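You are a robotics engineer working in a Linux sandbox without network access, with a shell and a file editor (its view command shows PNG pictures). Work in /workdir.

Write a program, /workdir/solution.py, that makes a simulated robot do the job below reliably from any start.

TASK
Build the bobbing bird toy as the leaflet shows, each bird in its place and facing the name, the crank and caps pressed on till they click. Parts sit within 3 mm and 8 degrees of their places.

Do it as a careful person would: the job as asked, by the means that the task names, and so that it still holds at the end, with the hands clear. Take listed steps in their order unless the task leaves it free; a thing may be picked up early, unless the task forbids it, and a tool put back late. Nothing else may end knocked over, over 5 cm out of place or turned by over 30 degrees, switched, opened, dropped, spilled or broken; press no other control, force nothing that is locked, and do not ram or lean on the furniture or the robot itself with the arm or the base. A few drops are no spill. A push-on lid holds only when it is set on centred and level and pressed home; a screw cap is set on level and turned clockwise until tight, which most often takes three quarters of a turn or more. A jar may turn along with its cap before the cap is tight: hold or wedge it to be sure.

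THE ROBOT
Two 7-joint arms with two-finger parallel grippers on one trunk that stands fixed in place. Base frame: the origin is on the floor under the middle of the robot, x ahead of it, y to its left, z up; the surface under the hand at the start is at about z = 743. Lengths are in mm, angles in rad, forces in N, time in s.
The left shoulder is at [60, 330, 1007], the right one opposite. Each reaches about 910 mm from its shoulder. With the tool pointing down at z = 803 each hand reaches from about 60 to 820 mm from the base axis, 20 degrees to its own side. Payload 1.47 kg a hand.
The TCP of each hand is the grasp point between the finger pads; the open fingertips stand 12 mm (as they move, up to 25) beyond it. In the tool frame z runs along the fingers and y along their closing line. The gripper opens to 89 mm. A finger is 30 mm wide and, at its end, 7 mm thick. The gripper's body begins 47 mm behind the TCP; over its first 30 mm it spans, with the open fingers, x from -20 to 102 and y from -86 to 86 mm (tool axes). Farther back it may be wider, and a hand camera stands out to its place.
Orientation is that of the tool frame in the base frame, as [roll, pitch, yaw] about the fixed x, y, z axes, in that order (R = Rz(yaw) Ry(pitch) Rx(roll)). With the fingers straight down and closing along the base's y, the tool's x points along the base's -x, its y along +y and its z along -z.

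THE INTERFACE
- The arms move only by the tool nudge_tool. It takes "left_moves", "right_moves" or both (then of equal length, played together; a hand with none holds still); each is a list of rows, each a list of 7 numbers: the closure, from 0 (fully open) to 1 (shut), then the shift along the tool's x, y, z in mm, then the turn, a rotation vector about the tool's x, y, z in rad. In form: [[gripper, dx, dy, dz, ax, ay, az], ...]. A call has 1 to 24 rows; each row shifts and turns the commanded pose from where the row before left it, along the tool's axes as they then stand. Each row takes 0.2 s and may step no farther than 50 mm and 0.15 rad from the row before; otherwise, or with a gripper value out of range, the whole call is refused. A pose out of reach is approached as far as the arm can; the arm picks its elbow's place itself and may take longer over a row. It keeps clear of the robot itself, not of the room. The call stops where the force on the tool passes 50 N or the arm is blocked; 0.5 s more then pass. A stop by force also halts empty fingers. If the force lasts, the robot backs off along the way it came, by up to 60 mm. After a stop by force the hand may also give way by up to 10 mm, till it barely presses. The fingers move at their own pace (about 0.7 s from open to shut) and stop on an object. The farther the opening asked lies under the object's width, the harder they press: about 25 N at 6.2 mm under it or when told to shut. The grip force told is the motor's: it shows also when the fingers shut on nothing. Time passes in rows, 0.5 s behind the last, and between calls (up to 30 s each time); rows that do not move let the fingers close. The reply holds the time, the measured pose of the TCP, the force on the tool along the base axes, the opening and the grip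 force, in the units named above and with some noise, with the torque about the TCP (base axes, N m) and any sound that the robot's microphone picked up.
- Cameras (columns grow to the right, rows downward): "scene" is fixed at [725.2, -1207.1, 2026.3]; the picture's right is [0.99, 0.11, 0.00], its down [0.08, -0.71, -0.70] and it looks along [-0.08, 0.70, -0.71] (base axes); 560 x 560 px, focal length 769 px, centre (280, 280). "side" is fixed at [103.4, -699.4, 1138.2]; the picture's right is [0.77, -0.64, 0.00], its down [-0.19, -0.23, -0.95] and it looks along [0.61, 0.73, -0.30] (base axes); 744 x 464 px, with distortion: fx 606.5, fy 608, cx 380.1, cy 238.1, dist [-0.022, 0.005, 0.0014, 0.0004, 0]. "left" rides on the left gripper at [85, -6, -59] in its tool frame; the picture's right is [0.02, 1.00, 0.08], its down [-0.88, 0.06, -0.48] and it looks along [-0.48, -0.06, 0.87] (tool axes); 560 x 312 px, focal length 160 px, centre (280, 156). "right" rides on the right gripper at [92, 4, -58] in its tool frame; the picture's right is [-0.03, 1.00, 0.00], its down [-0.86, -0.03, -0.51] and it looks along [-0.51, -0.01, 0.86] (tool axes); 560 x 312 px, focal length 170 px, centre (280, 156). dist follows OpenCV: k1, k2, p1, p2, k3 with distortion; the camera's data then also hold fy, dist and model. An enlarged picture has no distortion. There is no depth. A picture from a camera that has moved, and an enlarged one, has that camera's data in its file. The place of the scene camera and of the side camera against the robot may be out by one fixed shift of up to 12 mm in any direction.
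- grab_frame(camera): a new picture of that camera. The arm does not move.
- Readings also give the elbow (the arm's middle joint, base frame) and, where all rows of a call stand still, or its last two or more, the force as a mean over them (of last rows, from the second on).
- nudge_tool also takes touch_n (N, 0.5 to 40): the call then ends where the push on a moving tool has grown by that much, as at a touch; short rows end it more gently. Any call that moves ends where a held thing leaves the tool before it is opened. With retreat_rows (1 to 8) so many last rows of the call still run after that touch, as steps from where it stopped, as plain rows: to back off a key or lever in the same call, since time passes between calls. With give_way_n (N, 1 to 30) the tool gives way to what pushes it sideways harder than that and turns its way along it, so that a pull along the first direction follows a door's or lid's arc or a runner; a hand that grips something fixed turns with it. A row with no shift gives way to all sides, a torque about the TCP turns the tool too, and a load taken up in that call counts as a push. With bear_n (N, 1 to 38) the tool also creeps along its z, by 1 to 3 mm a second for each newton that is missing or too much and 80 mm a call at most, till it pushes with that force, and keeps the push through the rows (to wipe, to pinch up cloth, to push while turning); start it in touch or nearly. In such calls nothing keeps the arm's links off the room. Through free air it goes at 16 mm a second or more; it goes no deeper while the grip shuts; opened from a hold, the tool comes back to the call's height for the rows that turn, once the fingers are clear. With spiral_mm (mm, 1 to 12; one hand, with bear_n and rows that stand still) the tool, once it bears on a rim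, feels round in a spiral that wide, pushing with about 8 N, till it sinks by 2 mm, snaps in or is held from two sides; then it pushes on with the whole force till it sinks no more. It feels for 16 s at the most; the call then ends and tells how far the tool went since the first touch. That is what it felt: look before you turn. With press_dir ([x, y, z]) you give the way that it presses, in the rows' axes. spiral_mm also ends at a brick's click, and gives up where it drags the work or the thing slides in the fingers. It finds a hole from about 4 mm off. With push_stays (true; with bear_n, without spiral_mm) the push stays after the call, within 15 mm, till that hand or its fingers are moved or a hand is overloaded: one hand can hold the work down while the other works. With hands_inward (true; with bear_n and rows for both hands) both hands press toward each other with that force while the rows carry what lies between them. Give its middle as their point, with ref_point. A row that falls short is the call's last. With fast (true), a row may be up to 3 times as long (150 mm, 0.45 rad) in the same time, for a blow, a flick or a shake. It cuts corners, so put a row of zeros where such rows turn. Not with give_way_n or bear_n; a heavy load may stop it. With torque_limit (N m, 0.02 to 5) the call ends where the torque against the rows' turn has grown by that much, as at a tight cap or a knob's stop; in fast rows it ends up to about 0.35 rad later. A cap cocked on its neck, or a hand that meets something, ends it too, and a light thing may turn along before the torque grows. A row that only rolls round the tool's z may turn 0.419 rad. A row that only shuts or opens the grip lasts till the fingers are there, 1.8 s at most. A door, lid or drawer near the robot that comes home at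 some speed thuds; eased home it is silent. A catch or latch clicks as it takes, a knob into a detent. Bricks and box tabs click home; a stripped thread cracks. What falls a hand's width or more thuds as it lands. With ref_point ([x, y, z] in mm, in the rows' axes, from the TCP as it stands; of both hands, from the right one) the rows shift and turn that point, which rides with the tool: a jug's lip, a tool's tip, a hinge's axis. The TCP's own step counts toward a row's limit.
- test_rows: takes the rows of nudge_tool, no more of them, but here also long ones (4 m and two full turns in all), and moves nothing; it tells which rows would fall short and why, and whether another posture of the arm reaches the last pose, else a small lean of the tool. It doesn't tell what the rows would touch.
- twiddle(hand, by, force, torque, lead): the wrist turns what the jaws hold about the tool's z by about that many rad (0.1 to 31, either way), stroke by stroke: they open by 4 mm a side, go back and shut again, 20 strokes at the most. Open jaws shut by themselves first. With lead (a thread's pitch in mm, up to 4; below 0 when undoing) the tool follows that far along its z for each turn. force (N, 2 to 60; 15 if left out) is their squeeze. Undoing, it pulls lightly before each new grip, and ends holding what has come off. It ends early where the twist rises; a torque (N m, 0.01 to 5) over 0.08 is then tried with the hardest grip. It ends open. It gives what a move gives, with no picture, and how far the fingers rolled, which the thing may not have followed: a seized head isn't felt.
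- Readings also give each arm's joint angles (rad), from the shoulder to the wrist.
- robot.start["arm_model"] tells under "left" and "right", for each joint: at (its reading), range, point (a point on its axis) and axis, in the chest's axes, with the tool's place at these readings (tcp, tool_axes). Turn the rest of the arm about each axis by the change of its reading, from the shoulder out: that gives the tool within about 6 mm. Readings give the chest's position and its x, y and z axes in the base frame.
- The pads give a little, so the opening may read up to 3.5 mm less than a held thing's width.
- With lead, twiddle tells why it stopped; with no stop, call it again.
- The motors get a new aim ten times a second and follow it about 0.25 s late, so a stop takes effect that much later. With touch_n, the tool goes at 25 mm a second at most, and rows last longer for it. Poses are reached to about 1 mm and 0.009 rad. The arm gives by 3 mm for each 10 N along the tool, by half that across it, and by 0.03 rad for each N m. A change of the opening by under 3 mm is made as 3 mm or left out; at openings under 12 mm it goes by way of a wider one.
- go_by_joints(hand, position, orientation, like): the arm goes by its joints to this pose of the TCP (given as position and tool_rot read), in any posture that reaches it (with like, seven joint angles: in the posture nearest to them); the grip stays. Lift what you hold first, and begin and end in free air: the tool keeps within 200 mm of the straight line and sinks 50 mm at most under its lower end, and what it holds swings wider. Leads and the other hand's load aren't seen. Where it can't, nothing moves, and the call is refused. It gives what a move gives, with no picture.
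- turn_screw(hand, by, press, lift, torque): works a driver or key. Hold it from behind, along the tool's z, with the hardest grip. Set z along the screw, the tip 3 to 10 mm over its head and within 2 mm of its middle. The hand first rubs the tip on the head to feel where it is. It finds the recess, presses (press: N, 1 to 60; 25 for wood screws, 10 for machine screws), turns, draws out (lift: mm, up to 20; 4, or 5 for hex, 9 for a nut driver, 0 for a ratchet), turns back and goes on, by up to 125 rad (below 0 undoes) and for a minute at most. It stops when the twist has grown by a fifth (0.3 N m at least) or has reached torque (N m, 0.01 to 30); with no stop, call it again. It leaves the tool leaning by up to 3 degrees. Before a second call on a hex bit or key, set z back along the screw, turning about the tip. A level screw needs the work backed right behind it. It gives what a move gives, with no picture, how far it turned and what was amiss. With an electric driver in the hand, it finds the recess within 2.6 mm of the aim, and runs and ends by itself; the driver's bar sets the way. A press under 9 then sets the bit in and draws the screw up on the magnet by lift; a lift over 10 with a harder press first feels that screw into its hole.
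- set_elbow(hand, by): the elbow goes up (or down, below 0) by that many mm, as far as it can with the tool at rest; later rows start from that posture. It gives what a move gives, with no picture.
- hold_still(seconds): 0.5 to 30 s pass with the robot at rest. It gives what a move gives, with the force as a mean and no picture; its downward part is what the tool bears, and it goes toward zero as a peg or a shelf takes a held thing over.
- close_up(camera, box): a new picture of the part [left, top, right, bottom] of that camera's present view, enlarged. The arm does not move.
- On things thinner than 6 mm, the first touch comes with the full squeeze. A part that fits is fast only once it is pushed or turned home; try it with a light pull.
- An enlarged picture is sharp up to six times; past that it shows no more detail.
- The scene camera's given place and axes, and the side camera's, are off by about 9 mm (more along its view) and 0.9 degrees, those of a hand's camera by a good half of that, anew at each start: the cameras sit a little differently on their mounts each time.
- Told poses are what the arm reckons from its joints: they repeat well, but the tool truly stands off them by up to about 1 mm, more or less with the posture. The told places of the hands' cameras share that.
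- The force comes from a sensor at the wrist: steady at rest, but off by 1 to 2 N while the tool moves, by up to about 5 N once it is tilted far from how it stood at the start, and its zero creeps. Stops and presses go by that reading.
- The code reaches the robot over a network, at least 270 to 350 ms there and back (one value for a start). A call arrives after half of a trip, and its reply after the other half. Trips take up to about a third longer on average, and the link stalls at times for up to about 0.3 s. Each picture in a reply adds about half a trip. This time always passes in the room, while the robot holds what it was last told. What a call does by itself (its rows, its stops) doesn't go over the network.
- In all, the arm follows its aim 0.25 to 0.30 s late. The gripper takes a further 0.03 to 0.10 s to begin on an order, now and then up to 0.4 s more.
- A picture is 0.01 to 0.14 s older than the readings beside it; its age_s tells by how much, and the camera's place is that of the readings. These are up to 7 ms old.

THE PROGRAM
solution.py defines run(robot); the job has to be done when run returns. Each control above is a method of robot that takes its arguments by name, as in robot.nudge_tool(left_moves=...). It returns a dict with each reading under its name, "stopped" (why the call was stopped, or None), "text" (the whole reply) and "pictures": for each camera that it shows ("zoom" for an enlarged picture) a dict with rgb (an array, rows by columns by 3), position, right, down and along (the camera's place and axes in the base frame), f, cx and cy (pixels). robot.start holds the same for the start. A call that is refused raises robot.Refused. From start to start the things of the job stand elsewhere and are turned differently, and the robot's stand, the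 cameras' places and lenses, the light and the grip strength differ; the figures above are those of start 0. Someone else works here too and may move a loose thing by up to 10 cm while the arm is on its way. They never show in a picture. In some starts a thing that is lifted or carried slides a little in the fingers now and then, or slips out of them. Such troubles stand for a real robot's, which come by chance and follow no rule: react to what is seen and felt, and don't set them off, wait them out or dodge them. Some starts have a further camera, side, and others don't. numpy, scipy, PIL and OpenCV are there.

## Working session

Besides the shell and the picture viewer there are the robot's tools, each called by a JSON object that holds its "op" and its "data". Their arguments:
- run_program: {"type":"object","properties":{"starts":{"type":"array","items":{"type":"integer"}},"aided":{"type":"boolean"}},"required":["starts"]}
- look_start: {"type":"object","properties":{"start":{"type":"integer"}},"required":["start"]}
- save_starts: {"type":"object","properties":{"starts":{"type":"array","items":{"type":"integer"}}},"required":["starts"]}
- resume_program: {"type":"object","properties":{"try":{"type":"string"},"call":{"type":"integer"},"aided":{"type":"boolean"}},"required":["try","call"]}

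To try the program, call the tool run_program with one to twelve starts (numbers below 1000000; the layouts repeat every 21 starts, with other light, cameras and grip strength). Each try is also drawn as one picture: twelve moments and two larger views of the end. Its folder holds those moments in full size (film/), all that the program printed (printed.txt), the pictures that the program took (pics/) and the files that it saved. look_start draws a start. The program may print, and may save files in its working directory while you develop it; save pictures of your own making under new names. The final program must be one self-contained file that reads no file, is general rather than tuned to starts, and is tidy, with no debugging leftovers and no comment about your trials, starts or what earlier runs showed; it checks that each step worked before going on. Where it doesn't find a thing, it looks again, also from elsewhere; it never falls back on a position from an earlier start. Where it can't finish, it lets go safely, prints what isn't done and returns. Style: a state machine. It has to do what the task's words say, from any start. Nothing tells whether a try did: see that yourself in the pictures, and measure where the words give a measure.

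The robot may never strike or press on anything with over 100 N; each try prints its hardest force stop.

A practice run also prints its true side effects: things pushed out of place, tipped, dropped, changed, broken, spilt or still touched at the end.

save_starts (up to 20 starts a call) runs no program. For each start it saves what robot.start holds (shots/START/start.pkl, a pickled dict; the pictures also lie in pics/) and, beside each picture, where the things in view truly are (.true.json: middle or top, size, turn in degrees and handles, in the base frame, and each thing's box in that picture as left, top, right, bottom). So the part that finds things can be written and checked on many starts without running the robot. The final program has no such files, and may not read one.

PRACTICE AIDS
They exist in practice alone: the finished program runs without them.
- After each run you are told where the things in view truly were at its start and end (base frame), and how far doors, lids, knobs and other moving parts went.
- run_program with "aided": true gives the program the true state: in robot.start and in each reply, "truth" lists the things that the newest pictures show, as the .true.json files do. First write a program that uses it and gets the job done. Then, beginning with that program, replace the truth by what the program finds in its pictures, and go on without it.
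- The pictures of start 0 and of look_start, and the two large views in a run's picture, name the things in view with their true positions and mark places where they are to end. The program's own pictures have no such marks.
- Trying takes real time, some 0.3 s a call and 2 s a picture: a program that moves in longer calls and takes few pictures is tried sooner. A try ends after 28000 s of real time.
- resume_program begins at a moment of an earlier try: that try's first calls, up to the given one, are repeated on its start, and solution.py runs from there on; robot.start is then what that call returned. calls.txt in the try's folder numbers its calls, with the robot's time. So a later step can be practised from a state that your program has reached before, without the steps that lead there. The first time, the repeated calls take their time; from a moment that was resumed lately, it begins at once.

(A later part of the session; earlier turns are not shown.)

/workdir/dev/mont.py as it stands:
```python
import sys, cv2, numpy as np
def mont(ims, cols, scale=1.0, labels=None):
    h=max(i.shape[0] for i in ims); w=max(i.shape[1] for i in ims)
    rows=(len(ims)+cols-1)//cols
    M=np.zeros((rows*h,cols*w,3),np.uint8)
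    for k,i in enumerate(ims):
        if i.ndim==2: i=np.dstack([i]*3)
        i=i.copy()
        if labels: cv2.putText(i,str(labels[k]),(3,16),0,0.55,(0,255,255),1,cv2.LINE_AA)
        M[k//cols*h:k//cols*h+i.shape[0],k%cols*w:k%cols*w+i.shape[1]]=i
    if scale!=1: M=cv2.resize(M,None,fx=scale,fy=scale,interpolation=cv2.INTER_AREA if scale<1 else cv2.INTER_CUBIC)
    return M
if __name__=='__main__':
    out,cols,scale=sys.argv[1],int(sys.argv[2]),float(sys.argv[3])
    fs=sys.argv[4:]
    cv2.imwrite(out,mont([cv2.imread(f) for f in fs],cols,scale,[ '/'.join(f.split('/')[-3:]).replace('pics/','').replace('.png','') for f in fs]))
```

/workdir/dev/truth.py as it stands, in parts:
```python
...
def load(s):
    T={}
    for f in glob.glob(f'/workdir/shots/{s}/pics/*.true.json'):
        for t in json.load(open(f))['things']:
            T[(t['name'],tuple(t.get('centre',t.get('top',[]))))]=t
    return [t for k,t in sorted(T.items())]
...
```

{"op": "run_program", "data": {"starts": [4,14,23,26]}}

```text
start 4: the program ran to its end; ended at 580 s after 347 calls; force stops 0; side effects: none; picture: runs/010_start4/film.png
truly, at the start (base frame, mm): toy frame middle [550.0, -47.0, 797.0], turned -91.0 degrees; camshaft middle [692.0, -74.0, 772.0], turned -180.0 degrees; guide deck middle [459.0, -5.0, 756.0], turned 80.0 degrees; push rod middle [676.0, 220.0, 777.0], turned 84.0 degrees; whittled bird middle [753.0, -347.0, 772.0], turned -49.0 degrees; push rod middle [677.0, 171.0, 777.0], turned 175.0 degrees; whittled bird middle [571.0, -334.0, 772.0], turned 58.0 degrees; push rod middle [648.0, 128.0, 777.0], turned -164.0 degrees; whittled bird middle [683.0, -232.0, 772.0], turned 115.0 degrees; acorn cap middle [740.0, 186.0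, 757.0], turned 104.0 degrees; acorn cap middle [636.0, -31.0, 757.0], turned -35.0 degrees; crank disc middle [534.0, -281.0, 767.0], turned 0.0 degrees; bobbing bird toy project board middle [604.0, -70.0, 754.0], turned -90.0 degrees; duster middle [528.0, -513.0, 755.0], its own corners [[615.0, -515.0, 736.0], [502.0, -577.0, 736.0], [530.0, -464.0, 736.0], [591.0, -499.0, 773.0]], 18% lying open
truly, at the end (base frame, mm): toy frame middle [551.0, -47.0, 797.0], turned -91.0 degrees; camshaft middle [551.0, -52.0, 793.0], turned -1.0 degrees; guide deck middle [551.0, -47.0, 827.0], turned -91.0 degrees; push rod middle [552.0, -47.0, 836.0], turned 89.0 degrees; whittled bird middle [552.0, 1.0, 884.0], turned -91.0 degrees; push rod middle [552.0, 1.0, 841.0], turned 179.0 degrees; whittled bird middle [555.0, -47.0, 879.0], turned -91.0 degrees; push rod middle [550.0, -96.0, 836.0], turned 179.0 degrees; whittled bird middle [551.0, -96.0, 879.0], turned -92.0 degrees; acorn cap middle [569.0, -131.0, 846.0], turned 97.0 degrees; acorn cap middle [573.0, 36.0, 846.0], turned -9.0 degrees; crank disc middle [548.0, -157.0, 792.0], turned -1.0 degrees; duster middle [528.0, -513.0, 755.0], its own corners [[615.0, -515.0, 736.0], [502.0, -576.0, 736.0], [530.0, -464.0, 736.0], [591.0, -499.0, 773.0]], 17% lying open
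cap: it isn't where it was
sim 580 s, real 718 s, cpu 81 s, calls 347

start 14: the program ran to its end; ended at 172 s after 91 calls; force stops 0; side effects: bt crank is still touched; picture: runs/010_start14/film.png
truly, at the start (base frame, mm): toy frame middle [574.0, -25.0, 789.0], turned -102.0 degrees; camshaft middle [710.0, -39.0, 765.0], turned -178.0 degrees; guide deck middle [452.0, 27.0, 746.0], turned -87.0 degrees; push rod middle [667.0, 228.0, 770.0], turned -4.0 degrees; whittled bird middle [665.0, -330.0, 765.0], turned -14.0 degrees; push rod middle [689.0, 196.0, 770.0], turned -180.0 degrees; whittled bird middle [734.0, -335.0, 765.0], turned 146.0 degrees; push rod middle [690.0, 149.0, 770.0], turned 94.0 degrees; whittled bird middle [615.0, -212.0, 765.0], turned -161.0 degrees; acorn cap middle [752.0, 203.0, 751.0], turned -9.0 degrees; acorn cap middle [659.0, -44.0, 751.0], turned 155.0 degrees; crank disc middle [563.0, -243.0, 761.0], turned 2.0 degrees; bobbing bird toy project board middle [625.0, -38.0, 748.0], turned -88.0 degrees
truly, at the end (base frame, mm): toy frame middle [574.0, -24.0, 789.0], turned -102.0 degrees; camshaft middle [573.0, -27.0, 786.0], turned 168.0 degrees; guide deck middle [452.0, 27.0, 746.0], turned -87.0 degrees; push rod middle [667.0, 228.0, 770.0], turned -4.0 degrees; whittled bird middle [665.0, -330.0, 765.0], turned -14.0 degrees; push rod middle [689.0, 196.0, 770.0], turned -180.0 degrees; whittled bird middle [734.0, -335.0, 765.0], turned 146.0 degrees; push rod middle [690.0, 149.0, 770.0], turned 94.0 degrees; whittled bird middle [615.0, -212.0, 765.0], turned -161.0 degrees; acorn cap middle [752.0, 203.0, 751.0], turned -9.0 degrees; acorn cap middle [659.0, -44.0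, 751.0], turned 155.0 degrees; crank disc middle [433.0, -335.0, 1028.0], turned 29.0 degrees; duster middle [549.0, -487.0, 750.0], its own corners [[636.0, -489.0, 731.0], [524.0, -551.0, 731.0], [550.0, -438.0, 731.0], [612.0, -472.0, 768.0]], 18% lying open
crank: it can't be put in place as it now sits in the fingers
sim 172 s, real 283 s, cpu 92 s, calls 91

start 23: the program ran to its end; ended at 177 s after 90 calls; force stops 1, the hardest at 50 N; side effects: bt crank is still touched; picture: runs/010_start23/film.png
truly, at the start (base frame, mm): toy frame middle [589.0, 37.0, 799.0], turned -78.0 degrees; camshaft middle [704.0, 40.0, 774.0], turned -178.0 degrees; guide deck middle [497.0, 258.0, 759.0], turned -52.0 degrees; push rod middle [678.0, 328.0, 779.0], turned -90.0 degrees; whittled bird middle [711.0, -212.0, 774.0], turned 53.0 degrees; push rod middle [680.0, 280.0, 779.0], turned -81.0 degrees; whittled bird middle [640.0, -266.0, 774.0], turned -177.0 degrees; push rod middle [658.0, 244.0, 779.0], turned -155.0 degrees; whittled bird middle [589.0, -118.0, 774.0], turned -69.0 degrees; acorn cap middle [679.0, 407.0, 748.0], turned -30.0 degrees; acorn cap middle [759.0, 139.0, 760.0], turned -9.0 degrees; crank disc middle [555.0, -169.0, 770.0], turned 3.0 degrees; bobbing bird toy project board middle [616.0, 41.0, 757.0], turned -88.0 degrees; duster middle [557.0, -404.0, 758.0], its own corners [[644.0, -404.0, 739.0], [533.0, -469.0, 739.0], [557.0, -356.0, 739.0], [620.0, -388.0, 777.0]], 18% lying open
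truly, at the end (base frame, mm): toy frame middle [589.0, 37.0, 799.0], turned -78.0 degrees; camshaft middle [590.0, 33.0, 795.0], turned -168.0 degrees; guide deck middle [497.0, 258.0, 759.0], turned -52.0 degrees; push rod middle [678.0, 328.0, 779.0], turned -90.0 degrees; whittled bird middle [711.0, -212.0, 774.0], turned 53.0 degrees; push rod middle [680.0, 280.0, 779.0], turned -81.0 degrees; whittled bird middle [640.0, -266.0, 774.0], turned -177.0 degrees; push rod middle [658.0, 244.0, 779.0], turned -155.0 degrees; whittled bird middle [588.0, -118.0, 774.0], turned -72.0 degrees; acorn cap middle [679.0, 407.0, 748.0], turned -30.0 degrees; acorn cap middle [759.0, 139.0, 760.0], turned -9.0 degrees; crank disc middle [431.0, -300.0, 1032.0], turned 52.0 degrees; duster middle [557.0, -404.0, 758.0], its own corners [[644.0, -404.0, 739.0], [533.0, -469.0, 739.0], [557.0, -356.0, 739.0], [620.0, -388.0, 777.0]], 18% lying open
crank: the right hand was stopped: stopped in row 2 (right hand): the force on the tool passed its limit at 50 N (the readings are from after the stop); the commanded pose is now the measured one
sim 177 s, real 270 s, cpu 73 s, calls 90

start 26: the program ran to its end; ended at 172 s after 92 calls; force stops 0; side effects: bt crank is still touched; picture: runs/010_start26/film.png
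truly, at the start (base frame, mm): toy frame middle [588.0, -88.0, 802.0], turned -97.0 degrees; camshaft middle [721.0, -81.0, 776.0], turned 179.0 degrees; guide deck middle [482.0, 144.0, 760.0], turned -78.0 degrees; push rod middle [691.0, 223.0, 781.0], turned -164.0 degrees; whittled bird middle [769.0, -318.0, 776.0], turned -164.0 degrees; push rod middle [711.0, 168.0, 781.0], turned 95.0 degrees; whittled bird middle [651.0, -382.0, 776.0], turned -42.0 degrees; push rod middle [710.0, 118.0, 781.0], turned 89.0 degrees; whittled bird middle [653.0, -265.0, 776.0], turned 54.0 degrees; acorn cap middle [650.0, 226.0, 761.0], turned -28.0 degrees; acorn cap middle [785.0, -11.0, 761.0], turned 157.0 degrees; crank disc middle [555.0, -287.0, 771.0], turned -1.0 degrees; bobbing bird toy project board middle [631.0, -75.0, 758.0], turned -91.0 degrees
truly, at the end (base frame, mm): toy frame middle [588.0, -88.0, 802.0], turned -97.0 degrees; camshaft middle [588.0, -91.0, 798.0], turned 173.0 degrees; guide deck middle [482.0, 144.0, 760.0], turned -78.0 degrees; push rod middle [691.0, 223.0, 781.0], turned -164.0 degrees; whittled bird middle [769.0, -318.0, 776.0], turned -164.0 degrees; push rod middle [711.0, 168.0, 781.0], turned 95.0 degrees; whittled bird middle [651.0, -382.0, 776.0], turned -42.0 degrees; push rod middle [710.0, 118.0, 781.0], turned 89.0 degrees; whittled bird middle [653.0, -265.0, 776.0], turned 54.0 degrees; acorn cap middle [650.0, 226.0, 761.0], turned -28.0 degrees; acorn cap middle [785.0, -11.0, 761.0], turned 157.0 degrees; crank disc middle [436.0, -353.0, 1034.0], turned 47.0 degrees; duster middle [544.0, -515.0, 759.0], its own corners [[631.0, -520.0, 740.0], [517.0, -579.0, 740.0], [547.0, -467.0, 740.0], [609.0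, -504.0, 776.0]], 18% lying open
crank: the camshaft isn't in its place
sim 171 s, real 279 s, cpu 83 s, calls 92
```

```bash
cd /workdir; awk '/== PLAN/{p=1} p' runs/010_start4/log.txt | grep -v '== \|^  \[\|settle\|grasp' | cut -c1-170 | sed 's/  */ /g; s/\[ /[/g' | sed -E 's/(hold [a-z ]+ [0-9.]+ [a-z]+) .*/\1/'; grep -h "heard" runs/010_start4/log.txt | cut -c1-200
```

```text
[59] hold camshaft 0.16 right
[62] follow camshaft 0.87 [-0.67 -0.37 0. ] [-0. 0. -0.05]
[66] in hand camshaft 0.84 [0.56 -0.07 -0.15] [0.14 0.07 -0.1 ]
[70] follow frame 0.8 [-0.23 0.05 0. ] [0. 0. -0.08]
[72] in hand camshaft 0.81 [0.01 0.06 0.02] [0.05 0.01 -0.03]
[74] short camshaft 0.79 [0.22 0.1 0.79]
[74] seated camshaft False [0.22 0.1 0.79]
[78] follow frame 0.88 [0.02 -0.24 0. ] [0. 0. 0.18]
[79] follow camshaft 0.86 [0.32 0.16 0.66] [-0. -0. 0.09]
[79] check camshaft [-0.17 0.32 0.66]
[79] hold crank 0.4 right
[84] follow crank 0.96 [-0.21 0.49 -0. ] [-0. 0. -0.47]
[88] in hand crank 0.94 [-0.35 0.04 0.14] [0.15 0.83 -0.4 ]
[90] follow frame 0.95 [0.11 -0.07 0. ] [-0. 0. 0.1]
[91] follow camshaft 0.92 [0.47 0.14 0. ] [-0. -0. -0.03]
[91] host [0.42 0.14 0. ]
[97] in hand crank 0.51 [-0.03 0.08 -0.06] [-0.04 -0.35 -0.38]
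[99] short crank -0.09 [-0.11 0.09 0.48]
[100] press 8 8.72 -0.8 [-0.1 0.2 0. ] [0.1 1. -0.2]
[101] press 13 12.61 -0.51 [-0.1 0. 0.2] [0.2 0.5 -0.3]
[102] press 18 16.83 0.39 [-0.2 0.7 0. ] [0.4 0.3 -0.4]
[103] seated crank True [-0.61 0.59 0.48]
[111] follow frame 0.94 [0.51 0.02 0. ] [-0. -0. -0.09]
[112] follow crank 0.99 [-0.35 -1.49 0. ] [-0. 0. 0.21]
[112] check crank [1.5 -0.31 0. ]
[112] hold deck 0.0 left
[117] follow deck 0.96 [0. 0.47 -0. ] [-0. -0. -0.02]
[121] in hand deck 0.94 [-0.54 -0.09 -0.16] [0.09 -0.37 -0.14]
[123] follow frame 0.95 [0.41 0.35 0. ] [-0. -0. -0.01]
[125] in hand deck 0.92 [-0.04 0.01 0.02] [-0.32 -0.02 0.02]
[127] short deck 27.21 [-0.06 -0.45 27.21]
[130] in hand deck 0.92 [-0.02 0.02 0.02] [-0.07 -0.01 0. ]
[132] short deck 0.59 [0.18 0.2 0.59]
[132] seated deck False [0.18 0.2 0.59]
[136] follow frame 0.91 [-0.05 0.37 0. ] [0. -0. -0.19]
[137] follow deck 0.92 [0.02 0.14 0.59] [-0. 0. 0.04]
[137] check deck [-0.14 0.02 0.59]
[137] hold cap 0.0 right
[141] follow cap 0.0 [0. 0. 0.] [0. 0. 0.]
[141] TROUBLE it isn't where it was
[148] found cap 1.0 [692.14 -99.1 757.95] [1. 0.03 0. ] [-0. -0. 1.]
[148] hold cap 0.05 right
[151] follow cap 1.0 [-0.48 0.03 0. ] [0. -0. 8.34]
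[155] in hand cap 0.97 [0.53 0.02 -0.36] [0.07 1.18 0.06]
[157] follow frame 0.89 [-0.17 -0.99 0. ] [0. -0. 0.15]
[159] in hand cap 0.68 [0.12 0.01 -0.03] [0.07 -0.41 0.04]
[161] short cap 2.13 [0.13 0.52 2.13]
[162] press 8 6.6 0.2 [-0.4 -0.3 -0.2]
[163] press 13 10.4 1.0 [-0.2 0.2 -1. ]
[164] seated cap True [-0.17 0.62 1.13]
[168] follow frame 0.89 [0.14 -0.14 0. ] [0. -0. -0.]
[169] follow cap 0.99 [0.66 1.11 2.48] [-0. -0. 0.05]
[169] check cap [-1.12 0.63 2.48]
[169] hold cap 0.6 left
[173] follow cap 1.0 [-0.6 0.45 0. ] [0. 0. -28.31]
[177] in hand cap 1.0 [0.22 -0.07 -0.31] [0.1 0.66 -0.21]
[179] follow frame 0.88 [-0.04 1.31 0. ] [-0. 0. -0.1]
[181] in hand cap 1.0 [0.14 0.01 -0.16] [0.06 0.12 -0.07]
[183] short cap 2.59 [0.18 0.07 2.59]
[184] press 8 7.1 0.3 [0. 0. -0.3]
[185] press 13 10.4 1.1 [-0.4 0.3 -1.1]
[186] seated cap True [-0.32 0.37 1.49]
[190] follow frame 0.8 [0.2 -0.27 0. ] [-0. -0. 0.11]
[191] follow cap 0.92 [-0.39 1.22 2.25] [0. -0. 0.15]
[191] check cap [-1.21 -0.42 2.25]
[191] hold rod 0.0 left
[194] follow rod 0.96 [-0.36 0.5 0. ] [0. -0. 0.14]
[198] in hand rod 0.89 [-0.32 -0.14 -0.18] [-0.17 -0.31 -0.11]
[202] follow frame 0.94 [-0.61 -0.28 0. ] [0. 0. -0.24]
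[203] follow deck 0.95 [0.51 -0.26 0. ] [0. -0. 0.31]
[203] host [0.25 -0.26 0. ]
[205] in hand rod 0.99 [0.05 0.07 -0.07] [0.12 0.27 -0.21]
[209] short rod 1.51 [0.65 0.02 1.51]
[209] seated rod False [0.65 0.02 1.51]
[213] follow frame 0.95 [0.38 -0.03 0. ] [0. 0. 0.13]
[214] follow rod 0.98 [0.72 0.46 1.97] [0.05 0.45 -0.21]
[214] check rod [-0.48 0.71 1.97]
[214] hold rod 0.0 left
[217] follow rod 0.97 [-0.49 0.38 0. ] [0. -0. 0.57]
[221] in hand rod 0.92 [-0.51 -0.14 -0.57] [-0.46 0.07 -0.1 ]
[224] follow frame 1.0 [0.11 0.2 0. ] [-0. -0. 0.05]
[225] follow deck 0.96 [0.19 -0.12 0. ] [0. -0. -0.16]
[225] host [0.71 -0.38 0. ]
[227] in hand rod 0.85 [0.03 0.06 -0.08] [0.12 0.17 -0.2 ]
[229] short rod 28.91 [-0.18 -0.07 28.91]
[231] follow deck 0.97 [-0.01 -0.1 0. ] [0. -0. 0.03]
[231] host [0.7 -0.48 0. ]
[233] in hand rod 0.85 [0.06 0. -0.01] [0.2 -0.01 0.15]
[235] short rod 1.12 [0.33 -0.05 1.12]
[235] seated rod False [0.33 -0.05 1.12]
[239] follow frame 0.99 [-0.2 -0.13 0. ] [-0. -0. 0.02]
[240] follow rod 0.93 [0.89 -0.35 1.51] [0.27 0.41 0. ]
[240] check rod [0.33 0.9 1.51]
[240] hold rod 0.02 left
[243] follow rod 0.98 [-0.48 0.13 0. ] [0. 0. -0.43]
[247] in hand rod 0.95 [0. -0.06 -0.04] [0.32 0.12 -0.18]
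[250] follow frame 1.0 [0.16 0.12 -0. ] [0. -0. 0.01]
[251] follow deck 0.98 [-0.21 -0.04 0. ] [0. -0. -0.09]
[251] host [0.57 -0.53 0. ]
[253] in hand rod 0.8 [0.03 0.04 -0.05] [-0.07 0.12 0.01]
[258] short rod 29.15 [-0.03 0.03 29.15]
[260] follow deck 0.98 [-0.12 -0.04 0. ] [0. -0. 0.02]
[260] host [0.46 -0.56 0. ]
[262] in hand rod 0.78 [0.02 0.01 -0.03] [-0.04 -0.02 0.08]
[264] short rod 0.98 [0.53 0.05 0.98]
[264] seated rod False [0.53 0.05 0.98]
[268] follow frame 1.0 [0.09 -0.2 0. ] [-0. 0. 0.04]
[269] follow rod 0.87 [0.15 -0.28 1.28] [0.29 -0.72 -0.04]
[269] check rod [0.28 0.16 1.28]
[269] hold red bird 0.35 right
[273] follow red bird 0.9 [-1.03 0.51 0. ] [-0. -0. -0.55]
[277] in hand red bird 0.7 [-0.35 0.12 -0.45] [0.39 0.16 -0.01]
[279] follow frame 0.94 [-0.59 -0.53 0. ] [-0. -0. 0.05]
[280] follow rod 0.99 [1.4 -0.21 0. ] [-0.1 2.15 -0.48]
[280] host [2.51 -0.17 -0.02]
[282] in hand red bird 0.63 [0.05 0.03 0.01] [0.05 0.01 -0.04]
[285] short red bird 2.43 [0.05 0.86 2.43]
[285] seated red bird False [0.05 0.86 2.43]
[289] follow frame 0.92 [0.19 -0.09 0. ] [-0. -0. 0.01]
[290] follow red bird 0.88 [2.57 -0.59 1.33] [-0.68 0.38 -0.4 ]
[290] check red bird [0.53 2.58 1.33]
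[290] hold white bird 0.0 right
[293] follow white bird 0.89 [-0.02 0.27 -0. ] [0. -0. 0.27]
[297] in hand white bird 0.77 [-0.41 0.06 0.25] [0.42 0.05 0.28]
[300] follow frame 0.92 [0.12 0.08 0. ] [-0. -0. 0.04]
[301] follow rod 0.99 [1.16 -0.34 0. ] [-0.18 2.21 -0.6 ]
[301] host [2.29 -0.26 -0.02]
[303] in hand white bird 0.79 [-0.1 0.01 0.07] [-0.23 -0.02 0.08]
[305] short white bird 12.03 [0.36 0.43 12.03]
[307] follow rod 0.99 [-0.08 0.06 0. ] [0. 0.88 0.05]
[307] host [2.66 -0.19 -0.04]
[309] in hand white bird 0.78 [-0.05 0. 0.04] [-0.05 0.02 0.01]
[311] short white bird 2.21 [-0.02 0.62 2.21]
[311] seated white bird False [-0.02 0.62 2.21]
[315] follow frame 0.92 [-0. -0.29 0. ] [-0. -0. -0.02]
[316] follow white bird 0.88 [0.84 -0.33 3.98] [-0.11 1.43 -0.02]
[316] check white bird [0.31 0.85 3.98]
[316] hold green bird 0.0 right
[320] follow green bird 0.86 [-0.52 -0.03 -0. ] [-0. 0. 0.35]
[324] in hand green bird 0.8 [0.01 0.1 0.51] [0.29 -0.36 0.75]
[327] follow frame 0.96 [0.04 0.19 -0. ] [-0. -0. -0.]
[328] follow rod 0.98 [0.14 -0.56 0. ] [-0.31 1.21 -0.56]
[328] host [0.76 -0.4 -0.01]
[330] in hand green bird 0.77 [-0.12 0.02 -0.02] [-0.04 0.32 -0.12]
[334] short green bird 2.05 [0.52 0.41 2.05]
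[334] seated green bird False [0.52 0.41 2.05]
[338] follow frame 0.96 [0.04 -0.13 0. ] [-0. -0. -0.02]
[339] follow green bird 0.84 [-1.21 -0. 2.34] [-0.33 -1.94 -0.38]
[339] check green bird [0.03 -1.21 2.34]
  [102] 190s nudge l [554.0, 64.0, 811.7] F[1.3, 17.6, -0.7] gap 29.7  {'heard': 'snap'}
  [163] 299s nudge r [572.5, 36.3, 864.3] F[-0.3, 0.0, 10.4] gap 17.7  {'heard': 'snap'}
  [185] 335s nudge l [569.2, -131.6, 867.3] F[1.2, -1.0, 10.4] gap 17.7  {'heard': 'snap'}
```

```bash
cd /workdir && for s in 14 23 26; do echo == $s; awk '/hold crank/{p=1} p' runs/010_start$s/log.txt | grep -v '== ' | cut -c1-150 | sed 's/  */ /g; s/\[ /[/g' | head -19; done; ls runs/010_start4/*.jpg | tail -3; ls runs/010_start26/*.jpg | tail -3
```

```text
== 14
[81] hold crank 0.4 right [0.06 -1. 0. -1. -0.06 -0. 0. -0. -1. 563.75 -244.62 774.92] False
 [82] 154s nudge r [571.3, -25.5, 852.9] F[0.1, -0.1, 0.0] gap 47.5 
 [83] 156s nudge r [570.9, -25.5, 889.6] F[0.0, -0.4, -0.1] gap 47.5 
 [84] 160s go_by r [563.5, -245.2, 889.8] F[0.0, 0.0, 0.1] gap 47.5 
 [85] 162s nudge r [563.2, -244.7, 830.1] F[0.3, 0.0, 0.3] gap 47.5 
[86] follow crank 0.97 [0.07 0.51 -0. ] [0. -0. 2.09]
 [87] 165s nudge r [563.7, -244.0, 774.6] F[0.1, -0.2, 0.3] gap 47.5 {'touch_n': 5} 
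[87] grasp [0.12 -0.13 -0.32]
 [88] 167s nudge r [563.8, -244.0, 774.9] F[0.3, -0.2, 0.6] gap 37.6 
 [89] 169s nudge r [563.7, -243.8, 830.0] F[0.2, -0.2, 0.1] gap 37.6 
[90] in hand crank 0.97 [-0.12 0.38 -0.11] [1.84 -0.02 1.32]
[90] TROUBLE it can't be put in place as it now sits in the fingers
 [91] 172s go_by r [430.2, -339.2, 1041.6] F[0.4, -0.5, 0.1] gap 37.6 
== 23
[77] hold crank 0.61 right [-0.05 1. 0. 1. 0.05 0.05 0.05 0.01 -1. 555.76 -172.33 788.97] False
 [78] 151s go_by l [430.3, 339.6, 1051.0] F[0.2, 0.1, 0.1] gap 40.5 
 [79] 153s nudge r [429.9, -300.1, 1051.3] F[0.1, 0.4, -0.1] gap 48.8 
 [80] 158s go_by r [555.1, -172.4, 844.3] F[-0.1, 0.3, -0.4] gap 48.8 
[81] follow crank 0.94 [-0.93 -0.41 0. ] [-0. 0. -0.98]
 [82] 162s nudge r [555.1, -173.0, 788.7] F[-0.2, 0.2, -0.3] gap 48.8 {'touch_n': 5} 
[82] grasp [0.29 -0.3 -0.29]
 [83] 163s nudge r [555.0, -173.0, 788.9] F[0.0, 0.3, 0.3] gap 38.4 
 [84] 165s nudge r [554.5, -173.2, 843.7] F[-0.3, 0.0, -0.3] gap 38.4 
[85] in hand crank 0.98 [0.25 -0.03 -0.12] [-0.06 -0.13 -0.36]
 [86] 167s nudge r [554.5, -173.4, 854.7] F[0.0, 0.2, -0.4] gap 38.4 
 [87] 169s go_by r [617.8, -99.4, 854.4] F[0.0, 0.2, -0.4] gap 38.4 
 [88] 170s nudge r [618.2, -100.1, 819.3] F[0.1, 0.1, -0.2] gap 38.4 {'stopped': 'stopped in row 2 (right hand): the force on the tool passed its li
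[88] TROUBLE the right hand was stopped: stopped in row 2 (right hand): the force on the tool passed its limit at 50 N (the readings are from after th
 [89] 172s nudge r [618.0, -100.4, 858.9] F[-0.1, 0.0, -0.8] gap 38.4 {'stops so far': '1, the hardest at 50 N'}
 [90] 177s go_by r [429.7, -299.9, 1051.2] F[0.0, 0.4, -0.3] gap 38.4 {'stops so far': '1, the hardest at 50 N'}
== 26
[79] hold crank 0.8 right [-0.02 -1. -0. -0.99 0.02 -0.1 0.1 -0. -1. 551.48 -290.04 789.84] False
 [80] 151s nudge r [584.4, -88.0, 863.8] F[0.0, 0.7, -0.2] gap 49.1 
 [81] 153s nudge r [584.1, -87.3, 904.7] F[-0.1, 0.3, -0.4] gap 49.1 
 [82] 157s go_by r [548.2, -289.5, 904.5] F[-0.1, 0.2, -0.2] gap 49.1 
 [83] 158s nudge r [548.9, -289.8, 844.1] F[-0.1, 0.4, -0.4] gap 49.1 
[84] follow crank 0.98 [0.11 0.44 0. ] [-0. 0. -0.47]
 [85] 162s nudge r [551.4, -288.9, 789.7] F[0.3, 0.3, 0.2] gap 49.1 {'touch_n': 5} 
[85] grasp [0.68 -0.19 -0.12]
 [86] 164s nudge r [551.5, -288.9, 790.1] F[-0.1, 0.3, 0.1] gap 39.6 
 [87] 166s nudge r [551.5, -289.0, 845.1] F[0.2, 0.3, 0.0] gap 39.6 
[88] in hand crank 0.94 [0.06 -0.08 -0.19] [-0.56 -0.23 -0.33]
 [89] 168s go_by r [569.0, -228.5, 815.7] F[0.3, 0.3, -0.8] gap 39.6 
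[90] follow frame 0.95 [-0.77 0.59 -0. ] [0. 0. 0.58]
[91] follow camshaft 0.45 [-0.03 1.68 0. ] [-0. 0. -0.01]
[91] TROUBLE the camshaft isn't in its place
 [92] 171s go_by r [429.9, -358.4, 1050.8] F[0.1, 0.4, -0.4] gap 39.6 
runs/010_start4/s338_0.jpg
runs/010_start4/s339_0.jpg
runs/010_start4/s346_0.jpg
runs/010_start26/s088_0.jpg
runs/010_start26/s090_0.jpg
runs/010_start26/s091_0.jpg
```

```bash
cd /workdir && ls runs/010_start4/s34*; python dev/mont.py v/a.png 2 0.7 runs/010_start26/s091_0.jpg runs/010_start4/s346_0.jpg runs/010_start4/s316_0.jpg runs/010_start4/s097_0.jpg runs/010_start4/s159_0.jpg runs/010_start4/s282_0.jpg; cat dev/truth.py; python - <<'E'
import json,glob
f=sorted(glob.glob('/workdir/shots/4/pics/*scene.true.json'))[0]
T=json.load(open(f)); T=T if isinstance(T,list) else T.get('things',T)
for t in T: print(str(t)[:260])
E
```

```text
runs/010_start4/s346_0.jpg
import json,glob,numpy as np
def load(s):
    T={}
    for f in glob.glob(f'/workdir/shots/{s}/pics/*.true.json'):
        for t in json.load(open(f))['things']:
            T[(t['name'],tuple(t.get('centre',t.get('top',[]))))]=t
    return [t for k,t in sorted(T.items())]
if __name__=='__main__':
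  names=set()
  for s in range(0,21):
    T=load(s)
    for t in T: names.add(t['name'])
    b=[t for t in T if 'camshaft' in t['name']][0]
    a=np.radians(b['yaw']+180); R=np.array([[np.cos(a),np.sin(a)],[-np.sin(a),np.cos(a)]])
    sc=b['size'][2]/195
    o0=np.array(b['centre'][:2])-R.T@[85.5*sc,-4]
    z0=b['centre'][2]-35*sc
    o=f"S{s} board {o0.round()} {z0:.0f} sc {sc:.3f} yaw {(b['yaw'])%360-180}"
    for t in T:
        if t is b or 'board' in t['name']: continue
        if 'size' not in t: continue
        c=R@(np.array(t['centre'][:2])-o0)
        o+=f" {t['name'].split()[-1]}({c[0]:.0f},{c[1]:.0f},{t['foot_top_z'][0]-z0:.0f}|{(t['yaw']-b['yaw'])%360-180:.0f}"+(f",T{t['tilt']})" if t['tilt'] else ")")
    print(o)
  print(names)
{'name': 'toy frame', 'centre': [550.0, -47.0, 797.0], 'size': [196.0, 84.0, 99.0], 'yaw': -91.0, 'tilt': 0, 'foot_top_z': [747.0, 847.0], 'box': [264, 235, 338, 355]}
{'name': 'camshaft', 'centre': [692.0, -74.0, 772.0], 'size': [36.0, 36.0, 200.0], 'yaw': -180.0, 'tilt': 90, 'foot_top_z': [754.0, 790.0], 'box': [366, 279, 395, 379]}
{'name': 'guide deck', 'centre': [459.0, -5.0, 756.0], 'size': [187.0, 55.0, 18.0], 'yaw': 80.0, 'tilt': 0, 'foot_top_z': [747.0, 765.0], 'box': [222, 228, 294, 320]}
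{'name': 'push rod', 'centre': [676.0, 220.0, 777.0], 'size': [10.0, 10.0, 59.0], 'yaw': 84.0, 'tilt': 0, 'foot_top_z': [747.0, 806.0], 'box': [396, 184, 405, 204]}
{'name': 'whittled bird', 'centre': [753.0, -347.0, 772.0], 'size': [23.0, 74.0, 49.0], 'yaw': -49.0, 'tilt': 0, 'foot_top_z': [747.0, 796.0], 'box': [365, 469, 411, 499]}
{'name': 'push rod', 'centre': [677.0, 171.0, 777.0], 'size': [10.0, 10.0, 59.0], 'yaw': 175.0, 'tilt': 0, 'foot_top_z': [747.0, 806.0], 'box': [391, 203, 400, 223]}
{'name': 'whittled bird', 'centre': [571.0, -334.0, 772.0], 'size': [23.0, 74.0, 49.0], 'yaw': 58.0, 'tilt': 0, 'foot_top_z': [747.0, 796.0], 'box': [252, 427, 288, 463]}
{'name': 'push rod', 'centre': [648.0, 128.0, 777.0], 'size': [10.0, 10.0, 59.0], 'yaw': -164.0, 'tilt': 0, 'foot_top_z': [747.0, 806.0], 'box': [372, 218, 381, 242]}
{'name': 'whittled bird', 'centre': [683.0, -232.0, 772.0], 'size': [23.0, 74.0, 49.0], 'yaw': 115.0, 'tilt': 0, 'foot_top_z': [747.0, 796.0], 'box': [333, 396, 379, 419]}
{'name': 'acorn cap', 'centre': [740.0, 186.0, 757.0], 'size': [18.0, 18.0, 19.0], 'yaw': 104.0, 'tilt': 0, 'foot_top_z': [747.0, 767.0], 'box': [423, 218, 433, 229]}
{'name': 'acorn cap', 'centre': [636.0, -31.0, 757.0], 'size': [18.0, 18.0, 19.0], 'yaw': -35.0, 'tilt': 0, 'foot_top_z': [747.0, 767.0], 'box': [346, 299, 357, 311]}
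{'name': 'crank disc', 'centre': [534.0, -281.0, 767.0], 'size': [39.0, 39.0, 28.0], 'yaw': 0.0, 'tilt': 90, 'foot_top_z': [746.0, 788.0], 'box': [246, 401, 272, 427]}
{'name': 'bobbing bird toy project board', 'centre': [604.0, -70.0, 754.0], 'size': [707.0, 314.0, 37.0], 'yaw': -90.0, 'tilt': 0, 'foot_top_z': [736.0, 773.0], 'box': [179, 163, 445, 544]}
{'name': 'duster', 'centre': [528.0, -513.0, 755.0], 'corners': [[457.0, -551.0, 749.0], [611.0, -569.0, 747.0], [631.0, -521.0, 739.0], [462.0, -431.0, 748.0]], 'top_z': 797.0, 'own_corners': [[615.0, -515.0, 736.0], [502.0, -577.0, 736.0], [530.0, -464.0, 73
```

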